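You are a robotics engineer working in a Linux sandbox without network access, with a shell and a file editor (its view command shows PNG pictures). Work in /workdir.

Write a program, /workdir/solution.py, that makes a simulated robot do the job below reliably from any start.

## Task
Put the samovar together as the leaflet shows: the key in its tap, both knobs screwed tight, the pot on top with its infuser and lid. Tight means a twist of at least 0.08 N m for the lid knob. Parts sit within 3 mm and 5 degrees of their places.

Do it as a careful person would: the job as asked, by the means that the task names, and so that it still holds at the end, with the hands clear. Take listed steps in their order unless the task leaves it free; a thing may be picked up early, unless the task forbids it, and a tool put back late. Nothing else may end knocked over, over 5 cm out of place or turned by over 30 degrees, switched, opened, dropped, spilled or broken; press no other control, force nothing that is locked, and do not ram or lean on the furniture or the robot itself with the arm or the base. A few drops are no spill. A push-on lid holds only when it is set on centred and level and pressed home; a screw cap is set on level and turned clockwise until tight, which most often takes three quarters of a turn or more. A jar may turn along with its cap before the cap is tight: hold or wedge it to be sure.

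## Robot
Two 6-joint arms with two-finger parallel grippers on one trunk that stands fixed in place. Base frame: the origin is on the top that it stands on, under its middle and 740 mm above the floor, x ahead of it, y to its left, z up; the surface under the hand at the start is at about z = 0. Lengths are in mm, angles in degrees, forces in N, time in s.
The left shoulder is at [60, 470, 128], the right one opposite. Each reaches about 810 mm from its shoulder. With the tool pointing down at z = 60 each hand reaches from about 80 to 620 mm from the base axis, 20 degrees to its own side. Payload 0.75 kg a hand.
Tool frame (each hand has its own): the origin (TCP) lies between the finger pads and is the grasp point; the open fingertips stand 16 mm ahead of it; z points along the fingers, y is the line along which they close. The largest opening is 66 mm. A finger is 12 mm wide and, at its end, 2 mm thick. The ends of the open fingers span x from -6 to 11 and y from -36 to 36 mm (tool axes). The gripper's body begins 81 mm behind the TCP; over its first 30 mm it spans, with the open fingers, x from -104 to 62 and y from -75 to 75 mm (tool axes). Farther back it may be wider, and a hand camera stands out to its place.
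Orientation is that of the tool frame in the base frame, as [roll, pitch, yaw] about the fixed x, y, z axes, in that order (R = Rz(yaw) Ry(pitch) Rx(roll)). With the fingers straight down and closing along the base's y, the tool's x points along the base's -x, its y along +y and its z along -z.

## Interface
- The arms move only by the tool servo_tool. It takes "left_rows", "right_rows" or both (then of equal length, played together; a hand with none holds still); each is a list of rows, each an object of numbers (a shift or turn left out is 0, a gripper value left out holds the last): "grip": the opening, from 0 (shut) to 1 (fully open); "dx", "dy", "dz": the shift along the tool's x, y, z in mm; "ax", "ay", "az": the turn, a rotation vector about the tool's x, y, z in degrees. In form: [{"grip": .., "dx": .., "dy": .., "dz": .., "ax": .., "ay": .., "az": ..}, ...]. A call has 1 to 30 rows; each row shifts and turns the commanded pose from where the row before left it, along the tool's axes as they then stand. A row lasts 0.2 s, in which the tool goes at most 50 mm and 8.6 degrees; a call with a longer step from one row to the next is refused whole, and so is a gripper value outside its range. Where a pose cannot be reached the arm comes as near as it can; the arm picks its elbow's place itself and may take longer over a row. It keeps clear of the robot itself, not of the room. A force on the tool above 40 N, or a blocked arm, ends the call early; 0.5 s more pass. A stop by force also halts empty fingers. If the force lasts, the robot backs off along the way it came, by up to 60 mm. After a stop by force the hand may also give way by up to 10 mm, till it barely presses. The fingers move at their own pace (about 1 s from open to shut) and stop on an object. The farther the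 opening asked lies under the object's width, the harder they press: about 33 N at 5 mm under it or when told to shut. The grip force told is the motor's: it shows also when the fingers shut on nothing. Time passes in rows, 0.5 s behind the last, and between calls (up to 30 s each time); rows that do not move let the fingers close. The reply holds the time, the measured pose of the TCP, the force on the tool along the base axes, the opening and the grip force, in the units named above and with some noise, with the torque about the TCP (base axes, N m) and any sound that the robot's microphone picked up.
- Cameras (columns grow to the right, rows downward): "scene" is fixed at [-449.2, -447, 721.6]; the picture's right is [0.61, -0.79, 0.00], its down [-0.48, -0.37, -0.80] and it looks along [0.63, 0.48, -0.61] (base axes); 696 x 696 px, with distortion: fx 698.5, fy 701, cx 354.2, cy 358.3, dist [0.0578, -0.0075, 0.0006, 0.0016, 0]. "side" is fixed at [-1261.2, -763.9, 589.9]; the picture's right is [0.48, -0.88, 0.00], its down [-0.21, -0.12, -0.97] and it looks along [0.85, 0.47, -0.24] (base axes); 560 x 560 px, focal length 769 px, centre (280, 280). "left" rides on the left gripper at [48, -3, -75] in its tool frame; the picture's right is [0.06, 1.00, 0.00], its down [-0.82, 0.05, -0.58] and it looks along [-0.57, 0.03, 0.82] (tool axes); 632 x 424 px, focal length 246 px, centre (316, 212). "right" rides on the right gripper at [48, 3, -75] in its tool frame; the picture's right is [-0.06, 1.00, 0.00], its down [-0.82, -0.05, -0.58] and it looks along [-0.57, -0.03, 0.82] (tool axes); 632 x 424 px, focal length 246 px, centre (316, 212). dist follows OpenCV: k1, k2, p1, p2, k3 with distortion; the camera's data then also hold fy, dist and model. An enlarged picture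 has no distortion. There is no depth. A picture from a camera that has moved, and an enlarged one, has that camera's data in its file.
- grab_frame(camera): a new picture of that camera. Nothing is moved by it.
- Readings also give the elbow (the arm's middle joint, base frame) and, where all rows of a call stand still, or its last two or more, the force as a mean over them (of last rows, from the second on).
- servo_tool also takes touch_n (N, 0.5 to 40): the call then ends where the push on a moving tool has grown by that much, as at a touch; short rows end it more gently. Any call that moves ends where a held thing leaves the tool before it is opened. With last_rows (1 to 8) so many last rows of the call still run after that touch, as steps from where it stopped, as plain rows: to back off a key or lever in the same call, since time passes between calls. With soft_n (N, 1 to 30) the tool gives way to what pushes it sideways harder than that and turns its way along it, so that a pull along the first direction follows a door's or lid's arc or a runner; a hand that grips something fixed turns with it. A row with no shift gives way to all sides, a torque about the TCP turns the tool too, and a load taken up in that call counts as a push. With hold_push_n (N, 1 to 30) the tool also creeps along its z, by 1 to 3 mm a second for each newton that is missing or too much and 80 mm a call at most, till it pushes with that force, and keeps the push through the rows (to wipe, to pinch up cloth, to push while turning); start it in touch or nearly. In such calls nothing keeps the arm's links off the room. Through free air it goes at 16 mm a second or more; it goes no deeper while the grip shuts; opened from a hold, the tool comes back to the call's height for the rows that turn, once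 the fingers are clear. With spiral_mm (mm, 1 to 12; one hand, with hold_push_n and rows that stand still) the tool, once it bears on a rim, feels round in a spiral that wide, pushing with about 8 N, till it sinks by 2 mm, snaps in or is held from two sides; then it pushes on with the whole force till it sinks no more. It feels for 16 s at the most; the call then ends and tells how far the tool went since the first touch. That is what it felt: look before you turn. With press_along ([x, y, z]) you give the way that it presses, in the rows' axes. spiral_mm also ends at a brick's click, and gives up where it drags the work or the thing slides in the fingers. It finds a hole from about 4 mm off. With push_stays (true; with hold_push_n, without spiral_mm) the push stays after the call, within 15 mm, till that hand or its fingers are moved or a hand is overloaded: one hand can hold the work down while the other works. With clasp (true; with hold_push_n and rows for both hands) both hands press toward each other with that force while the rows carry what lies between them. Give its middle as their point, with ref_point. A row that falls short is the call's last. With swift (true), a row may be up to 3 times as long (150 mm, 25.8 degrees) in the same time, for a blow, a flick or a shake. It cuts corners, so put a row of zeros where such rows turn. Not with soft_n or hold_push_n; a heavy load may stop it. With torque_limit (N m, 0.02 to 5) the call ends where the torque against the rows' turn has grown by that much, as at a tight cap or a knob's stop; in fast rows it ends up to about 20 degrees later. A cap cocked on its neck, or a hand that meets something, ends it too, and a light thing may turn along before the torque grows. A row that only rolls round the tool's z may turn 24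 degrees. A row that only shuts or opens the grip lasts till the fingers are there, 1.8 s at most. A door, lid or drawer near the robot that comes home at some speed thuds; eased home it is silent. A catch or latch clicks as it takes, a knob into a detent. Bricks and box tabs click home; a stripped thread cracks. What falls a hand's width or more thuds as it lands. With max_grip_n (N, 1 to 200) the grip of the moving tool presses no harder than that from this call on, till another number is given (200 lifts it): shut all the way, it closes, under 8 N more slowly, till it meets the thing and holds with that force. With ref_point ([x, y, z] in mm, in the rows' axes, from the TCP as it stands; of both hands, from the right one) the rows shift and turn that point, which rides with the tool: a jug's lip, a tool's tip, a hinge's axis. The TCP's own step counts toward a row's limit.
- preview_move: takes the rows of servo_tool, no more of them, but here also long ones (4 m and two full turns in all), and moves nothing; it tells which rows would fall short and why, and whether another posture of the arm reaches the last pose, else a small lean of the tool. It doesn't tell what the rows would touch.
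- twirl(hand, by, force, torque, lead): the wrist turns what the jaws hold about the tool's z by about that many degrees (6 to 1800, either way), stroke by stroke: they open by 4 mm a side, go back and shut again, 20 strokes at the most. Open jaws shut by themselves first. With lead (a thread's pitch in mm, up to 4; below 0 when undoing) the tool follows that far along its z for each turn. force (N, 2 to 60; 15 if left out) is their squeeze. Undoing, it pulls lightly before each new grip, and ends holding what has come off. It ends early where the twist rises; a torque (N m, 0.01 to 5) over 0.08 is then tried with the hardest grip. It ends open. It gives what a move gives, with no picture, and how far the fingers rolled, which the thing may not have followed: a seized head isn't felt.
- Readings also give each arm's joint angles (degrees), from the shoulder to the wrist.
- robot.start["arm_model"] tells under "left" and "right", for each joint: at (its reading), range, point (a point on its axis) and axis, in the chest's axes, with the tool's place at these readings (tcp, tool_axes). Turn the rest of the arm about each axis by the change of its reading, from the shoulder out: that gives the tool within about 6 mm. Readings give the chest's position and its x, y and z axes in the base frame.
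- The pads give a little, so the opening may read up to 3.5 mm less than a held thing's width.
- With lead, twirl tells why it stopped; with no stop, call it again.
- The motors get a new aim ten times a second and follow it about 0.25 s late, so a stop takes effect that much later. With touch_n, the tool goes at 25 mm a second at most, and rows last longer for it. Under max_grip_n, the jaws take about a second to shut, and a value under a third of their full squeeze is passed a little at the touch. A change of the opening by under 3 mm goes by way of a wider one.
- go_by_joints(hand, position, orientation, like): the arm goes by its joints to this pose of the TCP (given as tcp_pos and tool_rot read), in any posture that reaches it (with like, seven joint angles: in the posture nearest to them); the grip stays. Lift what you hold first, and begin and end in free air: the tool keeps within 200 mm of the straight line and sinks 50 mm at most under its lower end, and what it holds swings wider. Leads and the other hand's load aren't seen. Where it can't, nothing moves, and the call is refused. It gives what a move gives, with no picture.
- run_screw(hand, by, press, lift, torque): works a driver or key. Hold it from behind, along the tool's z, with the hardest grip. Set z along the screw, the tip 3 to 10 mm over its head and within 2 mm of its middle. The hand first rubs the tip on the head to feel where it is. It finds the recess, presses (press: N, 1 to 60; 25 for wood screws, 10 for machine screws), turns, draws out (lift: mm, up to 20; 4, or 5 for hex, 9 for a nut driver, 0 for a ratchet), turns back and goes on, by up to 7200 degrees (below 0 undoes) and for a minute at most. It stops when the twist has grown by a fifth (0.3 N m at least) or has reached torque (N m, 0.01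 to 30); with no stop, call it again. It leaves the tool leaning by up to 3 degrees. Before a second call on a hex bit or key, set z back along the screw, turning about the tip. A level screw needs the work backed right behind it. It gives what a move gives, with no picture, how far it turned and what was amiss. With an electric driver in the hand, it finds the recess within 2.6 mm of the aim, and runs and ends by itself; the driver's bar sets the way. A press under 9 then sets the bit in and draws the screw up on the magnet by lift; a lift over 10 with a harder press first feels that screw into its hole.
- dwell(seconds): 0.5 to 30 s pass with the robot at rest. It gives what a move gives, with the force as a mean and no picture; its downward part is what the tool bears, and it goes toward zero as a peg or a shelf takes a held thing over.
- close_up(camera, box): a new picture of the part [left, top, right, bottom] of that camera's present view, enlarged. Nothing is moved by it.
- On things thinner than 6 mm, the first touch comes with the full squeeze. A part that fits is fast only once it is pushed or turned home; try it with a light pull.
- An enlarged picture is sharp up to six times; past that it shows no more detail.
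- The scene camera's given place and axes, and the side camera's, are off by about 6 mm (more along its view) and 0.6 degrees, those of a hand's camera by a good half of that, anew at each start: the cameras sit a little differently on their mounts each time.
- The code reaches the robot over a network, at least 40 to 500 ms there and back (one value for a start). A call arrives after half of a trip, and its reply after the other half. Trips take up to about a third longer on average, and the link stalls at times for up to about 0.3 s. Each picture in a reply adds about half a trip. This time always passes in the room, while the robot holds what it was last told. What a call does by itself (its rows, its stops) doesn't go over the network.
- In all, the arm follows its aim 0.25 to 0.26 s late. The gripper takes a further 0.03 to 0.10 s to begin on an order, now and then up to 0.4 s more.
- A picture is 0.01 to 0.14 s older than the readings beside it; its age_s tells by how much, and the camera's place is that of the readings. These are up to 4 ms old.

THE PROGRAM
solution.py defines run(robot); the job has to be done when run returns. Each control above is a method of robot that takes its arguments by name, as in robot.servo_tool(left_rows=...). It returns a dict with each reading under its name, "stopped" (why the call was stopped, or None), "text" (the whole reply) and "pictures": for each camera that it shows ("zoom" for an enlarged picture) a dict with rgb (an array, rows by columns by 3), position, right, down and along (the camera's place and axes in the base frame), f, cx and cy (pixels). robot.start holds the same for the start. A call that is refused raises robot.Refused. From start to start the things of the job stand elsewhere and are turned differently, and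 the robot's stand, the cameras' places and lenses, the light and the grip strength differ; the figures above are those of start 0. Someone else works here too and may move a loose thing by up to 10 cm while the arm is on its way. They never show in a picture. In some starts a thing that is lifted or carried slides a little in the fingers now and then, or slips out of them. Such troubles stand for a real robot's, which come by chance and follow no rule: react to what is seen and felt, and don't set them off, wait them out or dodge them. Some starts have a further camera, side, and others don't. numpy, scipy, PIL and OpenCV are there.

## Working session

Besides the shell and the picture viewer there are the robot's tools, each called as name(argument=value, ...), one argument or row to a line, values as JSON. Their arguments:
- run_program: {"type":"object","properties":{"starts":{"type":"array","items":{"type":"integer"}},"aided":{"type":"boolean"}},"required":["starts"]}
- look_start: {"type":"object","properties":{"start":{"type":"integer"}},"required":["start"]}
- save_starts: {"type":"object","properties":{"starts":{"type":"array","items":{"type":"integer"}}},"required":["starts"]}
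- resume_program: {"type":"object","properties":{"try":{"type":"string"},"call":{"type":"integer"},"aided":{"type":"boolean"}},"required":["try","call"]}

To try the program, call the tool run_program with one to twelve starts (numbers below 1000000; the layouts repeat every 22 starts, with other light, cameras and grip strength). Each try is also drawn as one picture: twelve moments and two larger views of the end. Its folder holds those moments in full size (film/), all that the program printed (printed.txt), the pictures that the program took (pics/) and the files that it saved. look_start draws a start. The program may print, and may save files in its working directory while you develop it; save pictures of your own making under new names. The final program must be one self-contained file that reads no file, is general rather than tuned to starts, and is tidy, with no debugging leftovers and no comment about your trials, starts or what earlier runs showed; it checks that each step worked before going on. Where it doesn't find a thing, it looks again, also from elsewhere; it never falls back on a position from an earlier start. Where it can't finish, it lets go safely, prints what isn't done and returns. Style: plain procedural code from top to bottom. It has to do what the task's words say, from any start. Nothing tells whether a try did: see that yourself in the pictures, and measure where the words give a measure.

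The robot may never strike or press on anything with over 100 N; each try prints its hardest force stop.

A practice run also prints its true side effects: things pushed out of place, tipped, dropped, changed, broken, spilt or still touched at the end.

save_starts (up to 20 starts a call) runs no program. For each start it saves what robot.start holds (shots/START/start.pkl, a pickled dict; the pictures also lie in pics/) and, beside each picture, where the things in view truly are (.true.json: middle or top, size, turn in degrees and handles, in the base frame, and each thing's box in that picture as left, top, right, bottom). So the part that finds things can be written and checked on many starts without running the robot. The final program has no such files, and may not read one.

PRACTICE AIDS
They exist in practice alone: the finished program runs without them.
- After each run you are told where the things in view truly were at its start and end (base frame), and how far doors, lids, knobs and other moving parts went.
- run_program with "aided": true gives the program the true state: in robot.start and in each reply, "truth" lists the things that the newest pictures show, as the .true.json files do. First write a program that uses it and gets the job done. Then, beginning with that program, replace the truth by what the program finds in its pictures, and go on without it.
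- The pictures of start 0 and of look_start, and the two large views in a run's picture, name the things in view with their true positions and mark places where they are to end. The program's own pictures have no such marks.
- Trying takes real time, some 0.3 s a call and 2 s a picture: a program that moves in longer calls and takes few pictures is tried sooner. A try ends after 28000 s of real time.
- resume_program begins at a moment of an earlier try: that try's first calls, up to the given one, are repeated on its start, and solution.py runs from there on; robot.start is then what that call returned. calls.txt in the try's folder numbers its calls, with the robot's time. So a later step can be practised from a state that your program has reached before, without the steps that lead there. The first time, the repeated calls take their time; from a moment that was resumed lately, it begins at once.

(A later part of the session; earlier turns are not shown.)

```bash
cd /workdir && cat p/5_seeing.py
```

```text
# ---------------------------------------------------------------- seeing

GOOD_FIT, SURE_FIT = 0.34, 0.52  # shares of an outline that lie on edges


def photo(cell, hand, middle=None, radius=0):
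    """A picture from a hand camera: the whole view, or a close-up of a ball (camera frame)."""
    if middle is None:
        picture = cell['robot'].grab_frame(camera=hand)['pictures'][hand]
    else:
        whole = cell['robot'].start['pictures'][hand]
        size = np.array(whole['rgb'].shape[1::-1])
        depth = max(middle[2], 30)
        share = radius * whole['f'] * max(np.linalg.norm(middle), 30) / depth ** 2 / (size[1] / 2)
        half = np.clip(share, 1 / 6, 1) * size / 2
        centre = np.clip(pixel(whole, middle), half, size - half)
        box = [int(round(v)) for v in (*(centre - half), *(centre + half))]
        picture = cell['robot'].close_up(camera=hand, box=box)['pictures']['zoom']
    note_joints(cell, hand, read_camera(picture) @ inv(cell[hand]['mount']))
    return picture


def in_holder(cell, name):
    """Whether a part is the key standing in its holder."""
    if name != 'key' or cell['parent'][name] is not None or lean(cell['pose'][name]) > FALLEN:
        return False
    return 'holder' not in cell['pose'] or bool(np.hypot(*between(where(cell, 'holder'), where(cell, name))[:2]) < 14)


def shape_of(cell, name):
    return PARTS[name]['shape'] + [HOLDER] * in_holder(cell, name)


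def screens_for(cell, hand, name):
    """The hands and the other parts, as (shape, pose) in a camera's frame."""
    view = inv(where(cell, hand + ' camera'))
    screens = [(hand_solids(cell[h]['gap']), view @ where(cell, h)) for h in HANDS]
    for other in parts_known(cell):
        if other != name and {other, name} not in ({'tap', 'body'}, {'key', 'holder'}):
            screens.append((shape_of(cell, other), view @ where(cell, other)))
    if name == 'tap':
        screens.append((PARTS['body']['shape'][:1], view @ where(cell, 'body')))
    return screens


def sight_doubt(T, middle, across, along, turn):
    """Covariance of a twist of T: across and along the line of sight to a point, and a turn about that point."""
    sight = unit(inv(T)[:3, 3] - middle)
    doubt = np.eye(6) * turn ** 2
    doubt[:3, :3] = across ** 2 * np.eye(3) + along ** 2 * np.outer(sight, sight)
    return adjoint(pose(middle)) @ doubt @ adjoint(pose(middle)).T


def middle_of(name):
    """Middle and radius of a ball round the main outline of a part."""
    radii, heights = PARTS[name]['shape'][0]['profile'].T
    top = max([heights.max()] + [bulk[4] for bulk in PARTS[name]['bulk']])
    wide = max([radii.max()] + [np.hypot(x, y) + r for x, y, r, _, _ in PARTS[name]['bulk']])
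    return np.array([0, 0, (heights.min() + top) / 2]), max(wide, (top - heights.min()) / 2)


def match_part(cell, hand, picture, name, search=None):
    """Fits a part where it is expected. Returns the share found and the arguments for learn."""
    T, slopes = relative(cell, hand + ' camera', name)
    middle = middle_of(name)[0]
    distance, vague = np.linalg.norm(moved(T, middle)), 0.15 / PARTS[name]['size']
    model = sight_doubt(T, middle, 0.15 + 0.001 * distance, distance * (0.002 + vague), 0.15 + np.degrees(vague))
    expected = slopes @ cell['doubt'] @ slopes.T + model
    twist, left, share = fit(picture, shape_of(cell, name), T, expected, screens_for(cell, hand, name), search)
    return share, (slopes, expected, twist, left)


def held_doubt(name, scale):
    """Covariance of a part's sliding and swinging about the point where it is held."""
    about = adjoint(pose(PARTS[name].get('grip', (0, 0, 0))))
    return scale ** 2 * about @ spread(1, 1, 1, 2, 2, 2 if PARTS[name]['symmetry'] else 0.01) @ about.T


def share_visible(cell, hand, name):
    """How much of a part's outline a hand camera should see."""
    whole = cell['robot'].start['pictures'][hand]
    T = relative(cell, hand + ' camera', name)[0]
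    shape = shape_of(cell, name)
    endless = dict(whole, rgb=np.broadcast_to(0, (4000, 4000, 3)), cx=2000, cy=2000)
    seen = outline(whole, shape, T, screens_for(cell, hand, name), 2)[2].sum()
    return seen / max(outline(endless, shape, T, (), 2)[2].sum(), 1)


def close_up(cell, hand, name):
    """A picture of a part, with room for the doubt about its place."""
    T, slopes = relative(cell, hand + ' camera', name)
    middle, radius = middle_of(name)
    stray = np.sqrt(np.trace((slopes @ cell['doubt'] @ slopes.T)[:3, :3]))
    return photo(cell, hand, moved(T, middle), max(radius + 2 * stray + 5, 55))


def look(cell, hand, name, enough=0.3):
    """Measures a part in a close-up: True if seen as expected, False if not there, None if out of sight."""
    visible = share_visible(cell, hand, name)
    if visible < enough:
        return None
    picture = close_up(cell, hand, name)
    share, finding = match_part(cell, hand, picture, name)
    if share < SURE_FIT and (visible > 0.4 or share < GOOD_FIT):
        doubt = cell['doubt'].copy()
        loosen(cell, hand, PLAY)
        loosen(cell, name, held_doubt(name, 1.2) if name != 'body' else spread(1.2, 1.2, 0, 0, 0, 2))
        wider = match_part(cell, hand, picture, name)
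        if wider[0] > share + 0.1:
            share, finding = wider
        else:
            cell['doubt'] = doubt
    if share > GOOD_FIT:
        learn(cell, *finding)
    return bool(share > GOOD_FIT)


def measure_load(cell, hand, name):
    """Measures the part in the hand; if it fits worse than before, it may have slid or swung. False if not seen."""
    loosen(cell, name, held_doubt(name, 0.3))
    picture, pad = close_up(cell, hand, name), np.array(PARTS[name]['pad'])
    T, doubt, trials = cell['pose'][name], cell['doubt'], []
    for swing, slide in ((0, 0), (0, 1.5), (0, 4), (-15, 3), (15, 3), (-30, 3), (30, 3), (-48, 3), (48, 3)):
        cell['pose'][name], cell['doubt'] = pose(pad, (0, swing, 0)) @ pose(-pad) @ T, doubt.copy()
        loosen(cell, name, held_doubt(name, slide))
        share, finding = match_part(cell, hand, picture, name)
        merit = share - 0.07 * (slide > 0) - 0.005 * slide - 0.0005 * abs(swing)
        trials.append((merit, share, finding, cell['pose'][name], cell['doubt']))
        if trials[0][1] > cell['share'] - 0.05:
            break
    _, share, finding, cell['pose'][name], cell['doubt'] = max(trials, key=lambda trial: trial[0])
    if share > GOOD_FIT:
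        learn(cell, *finding)
        cell['share'] = share
    return bool(share > GOOD_FIT)


def look_at_fingers(cell, hand):
    """Measures how the camera sits on the hand."""
    picture = photo(cell, hand, moved(inv(cell[hand]['mount']), (0, 0, -5)), 48)
    T, slopes = relative(cell, hand + ' camera', hand)
    expected = slopes @ cell['doubt'] @ slopes.T + spread(0.15, 0.1, 0.2, 0.2, 0.2, 0.2)
    twist, left, share = fit(picture, finger_edges(cell[hand]['gap']), T, expected, ())
    if share > 0.7:
        learn(cell, slopes, expected, twist, left)
    return share > 0.7


def colour_masks(picture):
    r, g, b = cv2.GaussianBlur(picture['rgb'], (0, 0), 0.8).astype(float).transpose(2, 0, 1) + 1
    most, least = np.max([r, g, b], 0), np.min([r, g, b], 0)
    green = (g > 1.04 * r) & (g > 1.02 * b)
    return dict(green=green, brass=(b < 0.6 * g) & (g < 1.15 * r), blue=b > 1.1 * r,
                white=(least > 0.6 * most) & (most > 95) & ~green, grey=(least > 0.55 * most) & (g < 1.1 * r),
                dark=(most < 110) & (least > 0.5 * most) & (g < 1.1 * r))


def sample(image, at):
    size = np.array(image.shape[1::-1])
    column, row = np.moveaxis(np.clip(at, 0, size - 1).astype(int), -1, 0)
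    return image[row, column]


def ring(radius, height, count=12):
    angle = np.arange(count) * 2 * np.pi / count
    return np.c_[radius * np.cos(angle), radius * np.sin(angle), np.full(count, height)]


def corners_of(name):
    """Points that span a part."""
    return np.vstack([moved(solid['frame'], np.vstack([ring(r, z, 24) for r, z in solid['profile']])
                            if 'profile' in solid else solid['corners']) for solid in PARTS[name]['shape']])


def resting(name, T, spot, corners):
    """The pose T shifted so that the part's middle is over a spot and the lowest of the corners level with it."""
    return pose(np.subtract(spot, (*moved(T, middle_of(name)[0])[:2], moved(T, corners)[:, 2].min()))) @ T


def ways_to_rest(cell, name):
    """The poses over the table's origin to search for: upright and, once a part has been lost, fallen over."""
    poses = [pose((0, 0, dict(body=0, key=HOLDER_FLOOR).get(name, TRAY_FLOOR)))]
    if name in cell['lost']:
        corners = corners_of(name)
        poses += [resting(name, pose(turn=(0, 0, turn)) @ pose(turn=(tilt, 0, 0)), (0, 0, TRAY_FLOOR / 2), corners)
                  for tilt in PARTS[name]['lies'] for turn in range(0, 360, 15 if 30 < abs(tilt) < 180 else 45)]
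    return poses


def paint_share(picture, masks, name, T, shifts, free):
    """For a part at T (camera frame) with each of the shifts, the share of its paint that has the right colour."""
    shares = []
    for colour, radius, height in PARTS[name]['paint']:
        points = moved(T, shifts[:, None] + ring(radius, height))
        seen = sample(free, pixel(picture, points)) & (points[..., 2] > 30)
        shares.append((sample(masks[colour], pixel(picture, points)) & seen).sum(1) / np.maximum(seen.sum(1), 8))
    return shares


def edge_maps(picture):
    """For eight directions, how near each pixel is to an edge across that direction."""
    smooth = cv2.GaussianBlur(reduced(picture, 1)['log'], (0, 0), 1)
    dx, dy = cv2.Sobel(smooth, -1, 1, 0) / 8, cv2.Sobel(smooth, -1, 0, 1) / 8
    slopes = np.array([np.linalg.norm(dx * np.cos(a) + dy * np.sin(a), axis=2) for a in np.arange(8) * np.pi / 8])
    maps = []
    for slope in slopes:
        edge = slope / (slope + 0.04) * (slope > 0.9 * slopes.max(0))
        near = cv2.GaussianBlur(cv2.dilate(edge.astype('f4'), np.ones((3, 3))), (0, 0), 1)
        maps.append(near - 0.7 * cv2.GaussianBlur(near, (0, 0), 6))
    return np.dstack(maps)


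def edge_share(picture, maps, shape, T, screens, shifts):
    """How well the outline lies on edges when the shape is shifted by each of the shifts."""
    points, directions, weight = outline(picture, shape, T, screens, 3)
    normal = project_edges(picture, T, points, directions)[1]
    way = np.rint(np.arctan2(normal[:, 1], normal[:, 0]) * 8 / np.pi).astype(int) % 8
    near = sample(maps, pixel(picture, moved(T, shifts[:, None] + points)))
    return near[:, np.arange(len(way)), way] @ weight / (weight.sum() + 10)


def is_taken(cell, name, places):
    """Which places (x, y) on the table belong to the robot or to another part."""
    taken = [((0, 0), 65)] + [(cell[hand]['shoulder'][:2], 65) for hand in HANDS]
    taken += [(where(cell, other)[:2, 3], 0.8 * (PARTS[name]['size'] + PARTS[other]['size']))
              for other in parts_known(cell)
              if other != name and cell['parent'][other] is None and {other, name} != {'key', 'holder'}]
    return np.any([np.linalg.norm(places - middle, axis=1) < radius for middle, radius in taken], 0)


def likely_poses(cell, hand, picture, name, squares):
    """Poses at which a picture may show the part on these 40 mm squares of the table, the likeliest first."""
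    view, screens = inv(where(cell, hand + ' camera')), screens_for(cell, hand, name)
    rows, columns = np.indices(picture['rgb'].shape[:2])
    rays = np.c_[columns.ravel() - picture['cx'], rows.ravel() - picture['cy'], np.full(rows.size, picture['f'])]
    free = in_view(picture, rays * 150 / picture['f'], screens[HANDS.index(hand):][:1]).reshape(rows.shape)
    masks, maps, rests = colour_masks(picture), edge_maps(picture), ways_to_rest(cell, name)
    shape = PARTS[name]['shape']
    core = [solid for solid in shape if 'profile' in solid and not solid['frame'][:3, 3].any()]
    core += [HOLDER] * (name == 'key' and 'holder' not in cell['pose'])
    grid = np.array([(x, y, 0) for x in np.arange(-19, 20, 2) for y in np.arange(-19, 20, 2)], float)
    found = []
    for x, y in squares:
        if np.linalg.norm(moved(view, (x, y, 0))) > 254 + 3 * PARTS[name]['size']:
            continue
        steps = grid[~is_taken(cell, name, grid[:, :2] + (x, y))]
        for rest in rests:
            T, shifts = view @ pose((x, y, 0)) @ rest, steps @ rest[:3, :3]
            shares = paint_share(picture, masks, name, T, shifts, free)
            solids, share = (shape, shares[0]) if lean(rest) else (core, np.min(shares, 0))
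            good = share > 0.55
            if good.any():
                merit = edge_share(picture, maps, solids, T, screens, shifts[good]) * share[good]
                found.append((merit.max(), pose(steps[good][merit.argmax()] + (x, y, 0)) @ rest))
    return [T for merit, T in sorted(found, key=lambda item: -item[0]) if merit > 0.04]


def three_apart(poses, measure, least):
    """The first three poses that differ by at least so much in a measure."""
    kept = []
    for T in poses:
        if len(kept) < 3 and all(np.linalg.norm(measure(T) - measure(other)) > least for other in kept):
            kept.append(T)
    return kept


def likely_headings(cell, hand, picture, name, search):
    """Poses of a part, its round core fitted first, at which the rest of it lies best on edges."""
    T, screens = relative(cell, hand + ' camera', name)[0], screens_for(cell, hand, name)
    shape = shape_of(cell, name)
    rest = [solid for solid in shape if 'profile' not in solid or solid['frame'][:3, 3].any()]
    core = [solid for solid in shape if all(solid is not other for other in rest)]
    if name != 'key':
        T = twisted(T, fit(picture, core, T, search, screens)[0])
    small = reduced(picture, 2)
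    maps, turns = edge_maps(small), np.arange(0, PARTS[name]['symmetry'], 4)
    merit = np.array([edge_share(small, maps, rest, twisted(T, (0, 0, 0, 0, 0, turn)), screens + [(core, T)],
                                 np.zeros((1, 3)))[0] for turn in turns])
    merit[(merit < np.roll(merit, 1)) | (merit < np.roll(merit, -1))] = -1
    return turns[np.argsort(-merit)[:3]]


def suppose(cell, hand, name, guess):
    """Enters a guessed pose of a loose part, and returns how widely to search round it."""
    set_thing(cell, name, None, guess, spread(40, 40, 0.3, 0.05, 0.05, 8 if PARTS[name]['symmetry'] else 0.01))
    if lean(guess):
        loosen(cell, name, spread(0, 0, 40, 8, 8, 0))
    elif name != 'body' and not in_holder(cell, name):
        loosen(cell, name, spread(0, 0, 5 if name == 'key' else 3, 0, 0, 0))
    turn = 7 if lean(guess) else 3
    T, middle = relative(cell, hand + ' camera', name)[0], middle_of(name)[0]
    return sight_doubt(T, middle, 2.5, 0.04 * np.linalg.norm(moved(T, middle)), turn) + spread(0, 0, 0, 0, 0, 4)


def confirm(cell, hand, name, guess):
    """Takes a close-up of a likely pose, and keeps the part there if it fits well."""
    middle, radius = middle_of(name)
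    seen = moved(inv(where(cell, hand + ' camera')) @ guess, middle)
    picture, guesses = photo(cell, hand, seen, max(radius + 15, 55)), [guess]
    if name in cell['lost']:
        small = reduced(picture, max(picture['f'] / seen[2] / 1.6, 1))
        poses = likely_poses(cell, hand, small, name, [moved(guess, middle)[:2]]) + guesses
        guesses = [T for T in poses if not lean(T)][:1] + three_apart(filter(lean, poses), lambda T: T[:3, :3], 0.7)
    if PARTS[name]['symmetry'] and not lean(guesses[0]):
        turns = likely_headings(cell, hand, picture, name, suppose(cell, hand, name, guesses[0]))
        guesses[:1] = [guesses[0] @ pose(turn=(0, 0, turn)) for turn in turns]
    trials = []
    for guess in guesses:
        share, finding = match_part(cell, hand, picture, name, suppose(cell, hand, name, guess))
        T = relative(cell, hand + ' camera', name)[0]
        length = outline(picture, shape_of(cell, name), T, screens_for(cell, hand, name))[2].sum()
        trials.append(((share - 0.3 - 0.04 * (lean(guess) > 0)) * length, share, finding, guess))
    _, share, finding, guess = max(trials, key=lambda trial: trial[0])
    suppose(cell, hand, name, guess)
    if share < (SURE_FIT if PARTS[name]['size'] < 20 else GOOD_FIT + 0.07) or share_visible(cell, hand, name) < 0.6:
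        forget(cell, name)
        return False
    learn(cell, *finding)
    if name != 'body' and not in_holder(cell, name):
        rest_on_floor(cell, hand, picture, name)
    return True


def rest_on_floor(cell, hand, picture, name):
    """Tells by the colour round a part whether it rests on a tray or on the table."""
    T, slopes = locate(cell, name)
    corners = moved(T, corners_of(name))
    foot = corners[corners[:, 2].argmin()]
    points = ring(PARTS[name]['size'] + 5, foot[2], 36) + moved(T, middle_of(name)[0]) * (1, 1, 0)
    points = moved(inv(where(cell, hand + ' camera')), points)
    points = points[in_view(picture, points, screens_for(cell, hand, None))]
    green = sample(colour_masks(picture)['green'], pixel(picture, points)).sum() / max(len(points), 1)
    slopes = (adjoint(pose(-foot) @ T) @ slopes)[2:3]
    expected = slopes @ cell['doubt'] @ slopes.T + (0.3 if lean(T) < 2 else 1.5) ** 2
    learn(cell, slopes, expected, np.array([TRAY_FLOOR * (green > 0.3) - foot[2]]), np.zeros((1, 1)))


def forget(cell, name):
    del cell['pose'][name], cell['parent'][name]


def lose(cell, name):
    """Gives up the pose of a part that has gone or fallen, but keeps where to look first."""
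    cell['lost'][name] = where(cell, name)[:2, 3]
    forget(cell, name)


def spot(cell, hand, names):
    """Searches the present view for those of the parts that are not known."""
    picture = photo(cell, hand)
    squares = [(x, y) for x in range(-60, 521, 40) for y in range(-480, 481, 40)]
    for name in names:
        if name not in cell['pose']:
            poses = likely_poses(cell, hand, picture, name, squares)
            for guess in three_apart(poses, lambda T: moved(T, middle_of(name)[0])[:2], 15):
                if confirm(cell, hand, name, guess):
                    break
```

```bash
cd /workdir && cat p/6_moving.py
```

```text
# ---------------------------------------------------------------- keeping clear

FULL_GAP = 66.3
# Upright cylinders round the trunk, and the fence that keeps the hands off the standing leaflet.
TRUNK = [(0, 0, 55, 0, 60), (0, 0, 42, 60, 120), (-25, 0, 40, 120, 250), (-75, 0, 55, 250, 800)]
FENCE_X, FENCE_SLOPE, FENCE_TOP = 365, 0.35, 280


def finger_points(gap):
    sections = [(z, -1.4 - 0.36 * (16 - z), 8.2 + 0.2 * (16 - z), 0.1 * (16 - z), 2.4 + 0.43 * (16 - z))
                for z in (16, 8, 0, -10, -22, -35, -50, -65)]
    return np.array([(x, side * (gap / 2 + y), z) for z, x0, x1, y0, y1 in sections
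                     for x in (x0, (x0 + x1) / 2, x1) for y in (y0, y1) for side in (1, -1)])


HAND_POINTS = np.array([(x, y, z) for x in (-45, -10, 30, 62) for y in (-75, -38, 0, 38, 75) for z in (-81, -125)]
                       + [(x, y, z) for x in (-104, -75) for y in (-35, 0, 35) for z in (-81, -125)]
                       + [(x, y, -66) for x in (40, 60) for y in (-12, 12)], float)


def link_points(frames):
    """Middles of balls, 40 mm in radius, that cover the upper arm, the forearm and the wrist."""
    shoulder, elbow, wrist, tool = [frames[i][:3, 3] for i in (1, 2, 4, 5)]
    return np.r_[np.linspace(shoulder, elbow, 7), np.linspace(elbow, wrist, 7)[1:], [0.7 * wrist + 0.3 * tool]]


def bulk_at(name, T):
    if lean(T) > FALLEN:
        corners, middle = moved(T, corners_of(name)), moved(T, middle_of(name)[0])[:2]
        return [(*middle, np.linalg.norm(corners[:, :2] - middle, axis=1).max(), *np.sort(corners[:, 2])[[0, -1]])]
    return [(*moved(T, (x, y, foot))[:2], r, T[2, 3] + foot, T[2, 3] + top)
            for x, y, r, foot, top in PARTS[name]['bulk']]


def obstacles(cell, hand, but=()):
    """Upright cylinders round all that a hand has to avoid."""
    found = TRUNK + [(*cell[h]['shoulder'][:2], 90, 0, 130) for h in HANDS]
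    for name in parts_known(cell):
        if name not in but and not rides_on(cell, name, hand):
            found += bulk_at(name, where(cell, name))
    if 'body' not in cell['pose']:
        found.append((250, 0, 150, 0, 190))
    other = cell[OTHER[hand]]
    frames = arm_frames(other, other['joints'])
    found += [(x, y, 50, z - 50, z + 50) for x, y, z in link_points(frames)[3:]]
    points = moved(frames[-1], np.r_[HAND_POINTS[::3], finger_points(other['gap'])[::12]])
    return np.array(found + [(x, y, 28, z - 28, z + 28) for x, y, z in points])


def room_round(points, cylinders):
    """Least distance from the points to the cylinders, the table and the fence."""
    x, y, z = points.T[:, :, None]
    aside = np.hypot(x - cylinders[:, 0], y - cylinders[:, 1]) - cylinders[:, 2]
    above = np.maximum(cylinders[:, 3] - z, z - cylinders[:, 4])
    apart = np.hypot(np.maximum(aside, 0), np.maximum(above, 0)) + np.minimum(np.maximum(aside, above), 0)
    fence = np.max([FENCE_X + FENCE_SLOPE * z - x, z - FENCE_TOP, -y], 0)
    return min(apart.min(initial=1e3), z.min() - TRAY_FLOOR, fence.min())


def held_points(cell, hand):
    """Points round what the hand holds, in the tool's frame."""
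    rings = [moved(cell['pose'][name], ring(r, z, 16) + (x, y, 0))
             for name in parts_known(cell) if cell['parent'][name] == hand
             for x, y, r, foot, top in PARTS[name]['bulk'] for z in (foot, top)]
    return np.vstack([np.zeros((0, 3)), *rings])


def joints_for(cell, hand, T):
    """The joint readings at which the tool truly is at T."""
    return arm_joints(cell[hand], inv(cell['pose'][hand + ' stand']) @ T) - cell[hand]['error']


def ease(cell, hand, joints):
    """How far, in degrees, a posture is from the joints' limits and from where the waist must swing."""
    reach = LINKS[1] * np.sin(np.radians(joints[1])) + LINKS[2] * np.sin(np.radians(joints[1] + joints[2]))
    return min((joints - LOWEST).min(), (HIGHEST - joints).min(), (reach - 65) / 3)


def room(cell, hand, joints, points, cylinders):
    """Clearance of the arm, the hand and further points that ride with the tool."""
    frames = [cell['pose'][hand + ' stand'] @ frame for frame in arm_frames(cell[hand], joints + cell[hand]['error'])]
    links, body = link_points(frames), moved(frames[-1], np.r_[HAND_POINTS, points])
    own = (np.linalg.norm(body[:, None] - links[:5], axis=2) - (82, 70, 60, 55, 55)).min()
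    foot = np.linalg.norm(arm_frames(cell[hand], joints)[-1][:2, 3] - cell[hand]['shoulder'][:2]) - 106
    return min(room_round(body, cylinders), room_round(links[5:], cylinders) - 40, own, foot)


# ---------------------------------------------------------------- moving

SLACK = np.array([0.15, 1.0, 0.4, 0.15, 0.2, 0.15])  # what a joint's command loses where it turns back


def note_reply(cell, reply):
    cell['reply'] = reply
    for hand in HANDS:
        note_joints(cell, hand, read_tool(reply, hand))
        cell[hand]['gap'] = reply[hand + '_finger_gap']


def drive(cell, hand, postures, **options):
    """Commands the arm through these joint readings, one a row; True if a torque limit ended it."""
    arm = cell[hand]
    for first in range(0, len(postures), 30):
        rows = []
        for joints in postures[first:first + 30]:
            T = arm_frames(arm, joints)[-1]
            rows.append(dict(zip(('dx', 'dy', 'dz', 'ax', 'ay', 'az'), between(arm['command'], T).tolist())))
            arm['way'] = np.clip(arm['way'] + 2 * (joints - arm_joints(arm, arm['command'])) / SLACK, -1, 1)
            arm['command'] = T
        reply = cell['robot'].servo_tool(**{hand + '_rows': rows}, **options)
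        note_reply(cell, reply)
        if reply['stopped'] or 'out of reach' in reply['text']:
            arm['command'] = read_tool(reply, hand)
            if 'torque_limit' in options and 'torque' in (reply['stopped'] or ''):
                return True
            short = re.findall(r'short by ([\d.]+) mm and ([\d.]+) degrees', reply['text'])
            if reply['stopped'] or np.array(short or 99, float).max() > 8:
                raise RuntimeError(reply['stopped'] or 'a pose was out of reach')
    return False


def set_gap(cell, hand, gap):
    rows = [dict(grip=float(np.clip(gap / FULL_GAP, 0, 1))), {}]
    note_reply(cell, cell['robot'].servo_tool(**{hand + '_rows': rows}))


def paced(arm, corners, speed):
    """Postures, one a row, along straight stretches in joint space, easing in and out."""
    fine = np.vstack([np.linspace(a, b, 30) for a, b in zip(corners, corners[1:])])
    tools = [arm_frames(arm, joints)[-1] for joints in fine]
    steps = np.array([between(A, B) for A, B in zip(tools, tools[1:])])
    cost = np.max([np.linalg.norm(steps[:, :3], axis=1) / speed, np.linalg.norm(steps[:, 3:], axis=1) / 7,
                   abs(np.diff(fine, axis=0)).max(1) / 9], 0)
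    done = np.r_[0, np.cumsum(cost + 1e-9)]
    count = int(done[-1]) + 4
    pace = np.minimum(np.minimum(np.arange(count) + 1, count - np.arange(count)), 3)
    marks = np.cumsum(pace) / pace.sum() * done[-1]
    return list(np.array([np.interp(marks, done, column) for column in fine.T]).T)


def find_route(cell, hand, goal):
    """The shortest chain of clear stretches in joint space to a tool pose, by way of raised and random postures."""
    arm, cylinders, rng = cell[hand], obstacles(cell, hand), np.random.default_rng(0)
    points = np.r_[finger_points(arm['gap']), held_points(cell, hand)]
    ends = arm['joints'], joints_for(cell, hand, goal)
    end_room = [room(cell, hand, joints, points, cylinders) for joints in ends]

    def is_free(joints):
        wanted = min([22] + [space - 2 + abs(joints - end).max() for space, end in zip(end_room, ends)])
        return room(cell, hand, joints, points, cylinders) >= wanted

    @cache
    def is_clear(a, b):
        return all(map(is_free, np.linspace(nodes[a], nodes[b], int(abs(nodes[b] - nodes[a]).max() / 2.5) + 2)[1:]))

    nodes = [joints_for(cell, hand, pose((0, 0, up)) @ T) for up in (20, 40, 80, 130, 200)
             for T in (where(cell, hand), goal)]
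    nodes += list(np.linspace(*ends, 300) + rng.normal(0, 1, (300, 6)) * (20, 25, 25, 15, 25, 15))
    nodes = np.array([*ends, *(joints for joints in nodes if ease(cell, hand, joints) > -3 and is_free(joints))])
    lengths = np.linalg.norm((nodes[:, None] - nodes) * (2, 2, 2, 1, 1, 0.5), axis=2) + 15
    for _ in range(1500):
        before, chain = dijkstra(lengths, indices=0, return_predecessors=True)[1], [1]
        while chain[0] > 0:
            chain.insert(0, before[chain[0]])
        if chain[0] < 0:
            break
        blocked = next((stretch for stretch in zip(chain, chain[1:]) if not is_clear(*stretch)), None)
        if blocked is None:
            return nodes[chain]
        lengths[blocked] = np.inf
    raise RuntimeError('no clear way')


def travel(cell, hand, goal):
    """Goes to a tool pose through free air, more slowly with a load."""
    arm, route = cell[hand], find_route(cell, hand, goal)
    route[0] = arm_joints(arm, arm['command'])
    drive(cell, hand, paced(arm, route, 25 if len(held_points(cell, hand)) else 40) + [route[-1]] * 3)


def slack_for(arm, step):
    """What must be added to a step of the joints' commands to overcome their friction."""
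    return SLACK / 2 * (np.sign(step) - arm['way']) * np.minimum(abs(step) / 0.2, 1)


def glide(cell, hand, goal, speed=8):
    """Goes straight toward a tool pose as far as the arm reaches, keeping the command's lead over the joints."""
    arm, T = cell[hand], where(cell, hand)
    twist = between(T, goal)
    count = int(max(np.linalg.norm(twist[:3]) / speed, np.linalg.norm(twist[3:]) / 3)) + 1
    path = [joints_for(cell, hand, twisted(T, twist * (k + 1) / count)) for k in range(count)]
    least = min(ease(cell, hand, arm['joints']) - 1, -3)
    path = list(takewhile(lambda joints: ease(cell, hand, joints) > least, path)) or [arm['joints']]
    lead = arm_joints(arm, arm['command']) - arm['joints'] + slack_for(arm, path[-1] - arm['joints'])
    drive(cell, hand, [joints + lead for joints in path + path[-1:] * 2])


def steer(cell, hand, miss, point):
    """One small step that moves a frame riding with the tool by a twist, sparing joints that would turn back."""
    arm = cell[hand]
    weight = np.array([1, 1, 1, 1.5, 1.5, 1.2])
    slopes = weight[:, None] * (adjoint(inv(point)) @ arm_slopes(arm_frames(arm, arm['joints'] + arm['error'])))
    damping = np.full(6, 0.3)
    for _ in range(2):
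        step = np.linalg.solve(slopes.T @ slopes + np.diag(damping), slopes.T @ (weight * miss))
        damping = 0.3 + 3 * (SLACK * (np.sign(step) - arm['way'])) ** 2
    step, before = step * (abs(step) > 0.025), arm['joints']
    drive(cell, hand, [arm_joints(arm, arm['command']) + np.clip(step + slack_for(arm, step), -2.5, 2.5)] * 3)
    arm['way'] = np.where((arm['joints'] - before) * np.sign(step) > 0.08, np.sign(step), arm['way'])


def settle(cell, hand, goal, point, within=0.6, along=1.5):
    """Steers till a frame riding with the tool is at the goal; along its z it may be farther off."""
    for _ in range(10):
        miss = between(where(cell, hand) @ point, goal)
        if np.hypot(*miss[:2]) < within and abs(miss[2]) < along and np.linalg.norm(miss[3:]) < 1.2:
            return
        miss[2] -= np.clip(miss[2], -along / 2, along / 2)
        steer(cell, hand, 0.75 * miss, point)


def vantage(cell, hand, target, distance, sights, bearing=0, keep_off=()):
    """A free tool pose whose camera sees a point past the fingers, as near to the wishes as can be.

    sights are angles from straight down, the best first; bearing turns the view away from the arm's own line.
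    """
    arm, cylinders = cell[hand], np.array([*obstacles(cell, hand), *keep_off])
    points = np.r_[finger_points(FULL_GAP), held_points(cell, hand)]
    outward = np.degrees(np.arctan2(*(np.asarray(target) - arm['shoulder'])[1::-1]))
    best, best_merit = None, -np.inf
    for rank, sight in enumerate(sights):
        for aside in range(-90, 91, 15):
            for farther in (0, 30, 60):
                spot_in_tool = arm['mount'][:3, 3] + (distance + farther) * rot((0, -12, 0))[:, 2]
                T = pointing(target, outward + bearing + aside, sight - 12) @ pose(-spot_in_tool)
                joints = joints_for(cell, hand, T)
                margin = min(ease(cell, hand, joints) - 2, room(cell, hand, joints, points, cylinders) - 25)
                merit = min(margin, 10) - 4 * rank - abs(aside) / 6 - farther / 6
                if margin > 0 and merit > best_merit:
                    best, best_merit = T, merit
    return best


def park(cell, hand):
    goal = pointing((210, 300 * SIDE[hand], 260), -48 * SIDE[hand], 0)
    if abs(joints_for(cell, hand, goal) - cell[hand]['joints']).max() > 4:
        travel(cell, hand, goal)
```

```bash
cd /workdir && sed -n 1,330p p/7_job.py
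```

```text
# ---------------------------------------------------------------- finding the parts

LOOSE = dict(left=('lid', 'key', 'left knob', 'right knob'), right=('pot', 'crown', 'pot lid', 'infuser'))
# Points on the left side of the table that are looked at in turn; those on the right mirror them.
SURVEY = [(170, 255), (75, 295), (70, 200), (250, 210), (190, 350), (140, 130), (300, 320), (300, 130), (0, 300),
          (120, 20), (10, 140), (400, 170), (400, 320), (390, 20)]


def survey(cell, hand, names):
    """Looks at place after place on the hand's side till these parts are found, first where they were lost."""
    hints = [place for name, place in cell['lost'].items() if name in names and name not in cell['pose']]
    for x, y in hints + [(x, y * SIDE[hand]) for x, y in SURVEY]:
        if all(name in cell['pose'] for name in names) and cell[hand]['measured']:
            return
        park(cell, OTHER[hand])
        goal = vantage(cell, hand, (x, y, 0), 250, (10, 0, 20, -10, 30))
        if goal is not None:
            travel(cell, hand, goal)
            cell[hand]['measured'] = cell[hand]['measured'] or look_at_fingers(cell, hand)
            spot(cell, hand, names)


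def find_part(cell, name):
    """Searches the side of the table where a part belongs or was lost and, if need be, the other one."""
    own = 'left' if name in LOOSE['left'] else 'right'
    first = own if name not in cell['lost'] or cell['lost'][name][1] * SIDE[own] > 0 else OTHER[own]
    survey(cell, first, LOOSE[own])
    survey(cell, OTHER[first], [name])
    if name not in cell['pose']:
        raise RuntimeError('it was not found')


def find_body(cell, hands):
    """Finds the samovar and its tap from above."""
    for x, y in ((250, 10), (200, 60), (300, -60), (200, -60), (300, 60)):
        for hand in hands:
            park(cell, OTHER[hand])
            goal = vantage(cell, hand, (x, y, 150), 290, (25, 35, 45))
            if goal is None:
                continue
            travel(cell, hand, goal)
            spot(cell, hand, ['body'])
            if 'body' in cell['pose']:
                if 'tap' not in cell['pose']:
                    set_thing(cell, 'tap', 'body', pose(PARTS['tap']['seat']), spread(0.4, 0.7, 0.7, 0.2, 0.2, 0.2))
                if look(cell, hand, 'tap'):
                    return
                forget(cell, 'body')
    raise RuntimeError('the samovar was not found')


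def measure_body(cell, hands):
    """Finds the samovar and looks at it from several sides, which also shows the errors of the arms' readings."""
    find_body(cell, hands)
    for hand in hands:
        park(cell, OTHER[hand])
        for bearing in (-30, 30):
            goal = vantage(cell, hand, moved(where(cell, 'body'), (0, -20, 120)), 250, (30, 40, 50), bearing)
            if goal is not None:
                travel(cell, hand, goal)
                for name in ('body', 'tap'):
                    look(cell, hand, name)


def look_round(cell, hand, name):
    """Makes sure that the neighbours of a loose part still stand where they were."""
    near = [other for other in LOOSE[hand] if other != name and cell['parent'].get(other, 'unknown') is None
            and share_visible(cell, hand, other) > 0.6]
    picture = photo(cell, hand) if near else None
    gone = [other for other in near
            if match_part(cell, hand, picture, other)[0] < GOOD_FIT and not look(cell, hand, other)]
    for other in gone:
        lose(cell, other)
    if gone:
        raise RuntimeError('things beside it have been moved')


# ---------------------------------------------------------------- gripping

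FEASIBLE = -8  # the least merit of a grip that is tried


def nearer_hand(cell, name):
    return min(HANDS, key=lambda hand: np.linalg.norm(where(cell, name)[:3, 3] - cell[hand]['shoulder']))


def width_at(name, grip):
    """How wide a part is between the fingers at a grip: the tool's pose in the part's frame."""
    height = moved(grip, PARTS[name]['pad'])[2]
    return min(PARTS[name]['pinches'], key=lambda pinch: abs(pinch[0][2] - height))[1]


def open_gap(name, width):
    return min(width + (9 if 'knob' in name else 14), FULL_GAP)


def grip_merit(cell, hand, name, T, grip, rise, cylinders):
    """How well a grip suits a part at T, going straight up and backing off: clear of things, easy for the joints."""
    fingers, own = finger_points(open_gap(name, width_at(name, grip))), np.array(bulk_at(name, T))
    margin, space, awkward = 25, 18, 0
    for tool in (T @ grip, pose((0, 0, rise)) @ T @ grip, T @ grip @ pose((0, 0, -55))):
        joints = joints_for(cell, hand, tool)
        margin = min(margin, ease(cell, hand, joints))
        if margin < 0:
            return -np.inf
        off_table = moved(inv(tool), np.maximum(moved(tool, fingers), (-np.inf, -np.inf, 20)))
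        space = min(space, room(cell, hand, joints, off_table, cylinders), room_round(moved(tool, HAND_POINTS), own))
        awkward = max(awkward, abs(joints[3]) / 12 + abs(joints[5]) / 60)
    return margin / 2.5 + space - 10 * max(4 - space, 0) - awkward


def grips_round(name, point, tilt):
    """The grips with one tilt all round a part's axis; a rim can be pinched on either side of the hand."""
    azimuths = (90, 270) if name == 'key' else range(0, 360, 15)
    return [[pose(turn=(0, 0, a)) @ pointing(p, 0, tilt) @ pose(np.negative(PARTS[name]['pad'])) for a in azimuths]
            for p in {point, (point[0], -point[1], point[2])}]


def times_failed(cell, tool):
    return sum(np.linalg.norm(between(tool, other)) < 9 for other in cell['failed'])


def plan_grip(cell, hand, name):
    """The grip that suits both the part's place and its seat best, if any; near the shoulder it leans inward."""
    part, here, seat = PARTS[name], where(cell, name), seat_of(cell, name)
    cylinders = obstacles(cell, hand, [name])
    wished = np.interp(np.hypot(*(here[:2, 3] - cell[hand]['shoulder'][:2])), (123, 150), (-40, 0))
    best, best_merit = None, -30
    for tilt in part['tilts']:
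        for grips in grips_round(name, part['grip'], tilt):
            picks, places = [[grip_merit(cell, hand, name, T, grip, rise, cylinders) for grip in grips]
                             for T, rise in ((here, 45), (seat, part['entry'] + 25))]
            for grip, pick, place in zip(grips, picks, places):
                place = place if part['symmetry'] == 360 else max(places)
                merit = min(pick, place) + 0.3 * (pick + place) - 15 * times_failed(cell, here @ grip)
                merit -= max(tilt - wished, 2 * (wished - tilt)) / (3 if wished else 6)
                if merit > best_merit and place > 0:
                    best, best_merit = grip, merit
    return best


def plan_pinch(cell, hand, name):
    """A grip on a fallen part from which the hand can seat it or stand it up, or else at least move it."""
    here, cylinders = where(cell, name), obstacles(cell, hand, [name])
    floor, options = moved(here, corners_of(name))[:, 2].min(), []
    for point, width, tilts in PARTS[name]['pinches']:
        for tilt in {*tilts, *np.negative(tilts)}:
            for grip in sum(grips_round(name, point, tilt), []):
                tool = here @ grip
                if tool[2, 2] < -0.5 and abs(tool[2, 1]) < (0.2 if width > 10 else 0.4):
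                    back = max(floor + 1.5 - moved(tool, finger_points(width))[:, 2].min(), 0) / -tool[2, 2]
                    grip = grip @ pose((0, 0, -back))
                    merit = grip_merit(cell, hand, name, here, grip, 45, cylinders)
                    if merit > FEASIBLE and back < 6:
                        options.append((max(abs(tilt), 40) + back + 15 * times_failed(cell, here @ grip) - merit, grip))
    grips = [grip for _, grip in sorted(options, key=lambda option: option[0])]
    for grip in grips[:12]:
        if plan_turn(cell, hand, name, grip) is not None or plan_rest(cell, hand, name, grip, [0]) is not None:
            return grip
    return grips[0] if grips else None


def plan_turn(cell, hand, name, grip):
    """Of the headings that a part may have on its seat, the one that suits the hand best, if any does."""
    part, cylinders = PARTS[name], obstacles(cell, hand, [name])
    seat = pose((0, 0, release_height(name, grip))) @ seat_of(cell, name)
    if width_at(name, grip) != part['pinches'][0][1] or lean(grip) < 117:
        return None
    turns = [pose(turn=(0, 0, angle)) for angle in range(0, 360, part['symmetry'] or 10)]
    merits = [grip_merit(cell, hand, name, seat @ turn, grip, part['entry'] + 25, cylinders) for turn in turns]
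    return turns[np.argmax(merits)] if max(merits) > FEASIBLE else None


def holds(cell, hand):
    return abs(cell[hand]['gap'] - cell['width'] + 1) < min(3.5, cell['width'] / 2)


def must_see(cell, hand, name):
    """Measures a part again, and gives up the place of a loose one if it has gone."""
    if look(cell, hand, name) is False:
        if cell['parent'][name] is None:
            lose(cell, name)
        raise RuntimeError('it is no longer where it was')


def take_hold(cell, hand, name, grip):
    """Closes in on a part, looking at it on the way, and shuts the fingers on it."""
    tool = pose()
    cell.update(width=width_at(name, grip), share=0.8, mishaps=0)
    park(cell, OTHER[hand])
    cell['failed'].append(where(cell, name) @ grip)
    travel(cell, hand, where(cell, name) @ grip @ pose((0, 0, -55)))
    set_gap(cell, hand, open_gap(name, cell['width']))
    must_see(cell, hand, name)
    if cell['parent'][name] is None:
        look_round(cell, hand, name)
    settle(cell, hand, where(cell, name) @ grip @ pose((0, 0, -45)), tool, 2, 10)
    cell['task'] = hand, name
    glide(cell, hand, where(cell, name) @ grip @ pose((0, 0, -22)))
    must_see(cell, hand, name)
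    settle(cell, hand, where(cell, name) @ grip @ pose((0, 0, -18)), tool, 1.2, 6)
    glide(cell, hand, where(cell, name) @ grip @ pose((0, 0, -3)), 5)
    settle(cell, hand, where(cell, name) @ grip, tool, 0.7, 0.9)
    if np.linalg.norm(between(where(cell, hand), where(cell, name) @ grip)[:3]) > 5:
        raise RuntimeError('the fingers did not get to it')
    set_gap(cell, hand, 0)
    if not holds(cell, hand):
        raise RuntimeError('the grip missed')
    cell['failed'].pop()


def choose_grip(cell, name):
    """The hand and the grip for a part: the nearer hand if it can get at it."""
    plan = plan_pinch if lean(where(cell, name)) > FALLEN else plan_grip
    for hand in (nearer_hand(cell, name), OTHER[nearer_hand(cell, name)]):
        park(cell, OTHER[hand])
        grip = plan(cell, hand, name)
        if grip is not None:
            return hand, grip
    raise RuntimeError('no grip is in reach')


def pick_up(cell, name):
    """Finds a part, grips it, lifts it and measures how it sits in the fingers."""
    find_part(cell, name)
    hand, grip = choose_grip(cell, name)
    take_hold(cell, hand, name, grip)
    here = where(cell, name)
    if cell['parent'][name] is None:
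        floor = moved(here, corners_of(name))[:, 2].min()
        cell['emptied'].append((PARTS[name]['size'], (*moved(here, middle_of(name)[0])[:2], floor)))
        if in_holder(cell, name):
            set_thing(cell, 'holder', None, here, spread(1, 1, 0.3, 0, 0, 0))
    hand_over(cell, name, hand, held_doubt(name, 1))
    glide(cell, hand, pose((0, 0, 45)) @ where(cell, hand), 6)
    loosen(cell, hand, spread(0.02, 0.2, 0.2, 0.1, 0.2, 0.1))
    must_hold(cell, hand, name)


def must_hold(cell, hand, name):
    if not holds(cell, hand) or not measure_load(cell, hand, name):
        raise RuntimeError('it is not seen in the hand')


# ---------------------------------------------------------------- setting down

def seat_of(cell, name):
    """A part's place on its support: upright, with the samovar's heading, and as near its axis as may be."""
    part, body = PARTS[name], where(cell, 'body')
    place = moved(where(cell, part['support']), part['seat'])
    inward = (body[:3, 3] - place) * (1, 1, 0)
    return pose(place + unit(inward) * min(np.linalg.norm(inward), part.get('play', 0)), (0, 0, heading(body)))


def release_height(name, grip):
    """How far over its seat a part is let go: where the thread begins, or where the fingertips meet the pot."""
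    if name == 'infuser':
        tips = moved(grip, [(x, 0, 16) for x in (-1.4, 8.2)])
        return max(PARTS[name]['entry'] - tips[:, 2].min(), 0)
    return THREAD * ('knob' in name)


def lower(cell, hand, point, seat):
    """Lowers a frame of the load along a seat's axis till the load rests; returns its height over the seat."""
    heights, pushes = [], []
    for _ in range(70):
        miss = between(where(cell, hand) @ point, seat)
        heights.append(-miss[2])
        pushes.append(cell['reply'][hand + '_mean force'][2])
        stalled = sum(height - heights[-1] < 1.2 for height in heights[:-1])
        push = pushes[-1] - max(np.median(pushes), 2)
        if heights[-1] < -1.5 or stalled > (2 if heights[-1] < 1.5 else 4 if push > 0 else 8) or (stalled and push > 5):
            break
        miss *= 0.6
        miss[2] = -2
        steer(cell, hand, miss, point)
    return heights[-1]


def measure_over_seat(cell, hand, name):
    """Measures a held part and what bears it from both hands; returns how far that shifted the one on the other."""
    support = PARTS[name]['support']
    before, seen = relative(cell, support, name)[0], []
    must_hold(cell, hand, name)
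    for eye, enough in ((OTHER[hand], 0.4), (hand, 0.3)):
        if 'support' in PARTS[support] and 'knob' not in name:
            seen.append(look(cell, eye, PARTS[support]['support'], 0.4))
        seen.append(look(cell, eye, support, enough))
    if False in seen and True not in seen:
        forget(cell, 'body')
        raise RuntimeError('the samovar is no longer where it was')
    look(cell, OTHER[hand], name, 0.45)
    return np.hypot(*between(before, relative(cell, support, name)[0])[:2])


def is_on_stud(cell, hand, name):
    """Whether a knob that has come to rest in the hand is seen on its stud, not beside it."""
    loosen(cell, hand, PLAY / 8)
    measure_over_seat(cell, hand, name)
    return np.hypot(*between(seat_of(cell, name), where(cell, name))[:2]) < 3 and lean(where(cell, name)) < 8


def bring_home(cell, hand, name, turn):
    """Carries the held part over its seat and lowers it till it rests there."""
    entry = PARTS[name]['entry']

    def seat(up):
        return pose((0, 0, up)) @ seat_of(cell, name) @ turn

    travel(cell, hand, seat(entry + 25) @ inv(cell['pose'][name]))
    for _ in range(3):
        measure_over_seat(cell, hand, name)
        settle(cell, hand, seat(entry + 18), cell['pose'][name], 2, 8)
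        glide(cell, hand, seat(entry + 7) @ inv(cell['pose'][name]), 4)
        for _ in range(3):
            surprise = measure_over_seat(cell, hand, name)
            settle(cell, hand, seat(entry + 5), cell['pose'][name], 0.6, 2.5)
            if surprise < 1.5:
                break
        height = lower(cell, hand, cell['pose'][name], seat(release_height(name, inv(cell['pose'][name]))))
        loosen(cell, 'body', spread(0.5, 0.5, 0, 0, 0, 0.2))
        if height < (5 if name == 'infuser' else 2.5) and ('knob' not in name or is_on_stud(cell, hand, name)):
            return
        glide(cell, hand, seat(entry + 20) @ inv(cell['pose'][name]), 4)
        loosen(cell, hand, PLAY / 4)
    raise RuntimeError('it did not go into its place')


def let_go(cell, hand, name):
    set_gap(cell, hand, open_gap(name, cell['width']))
```

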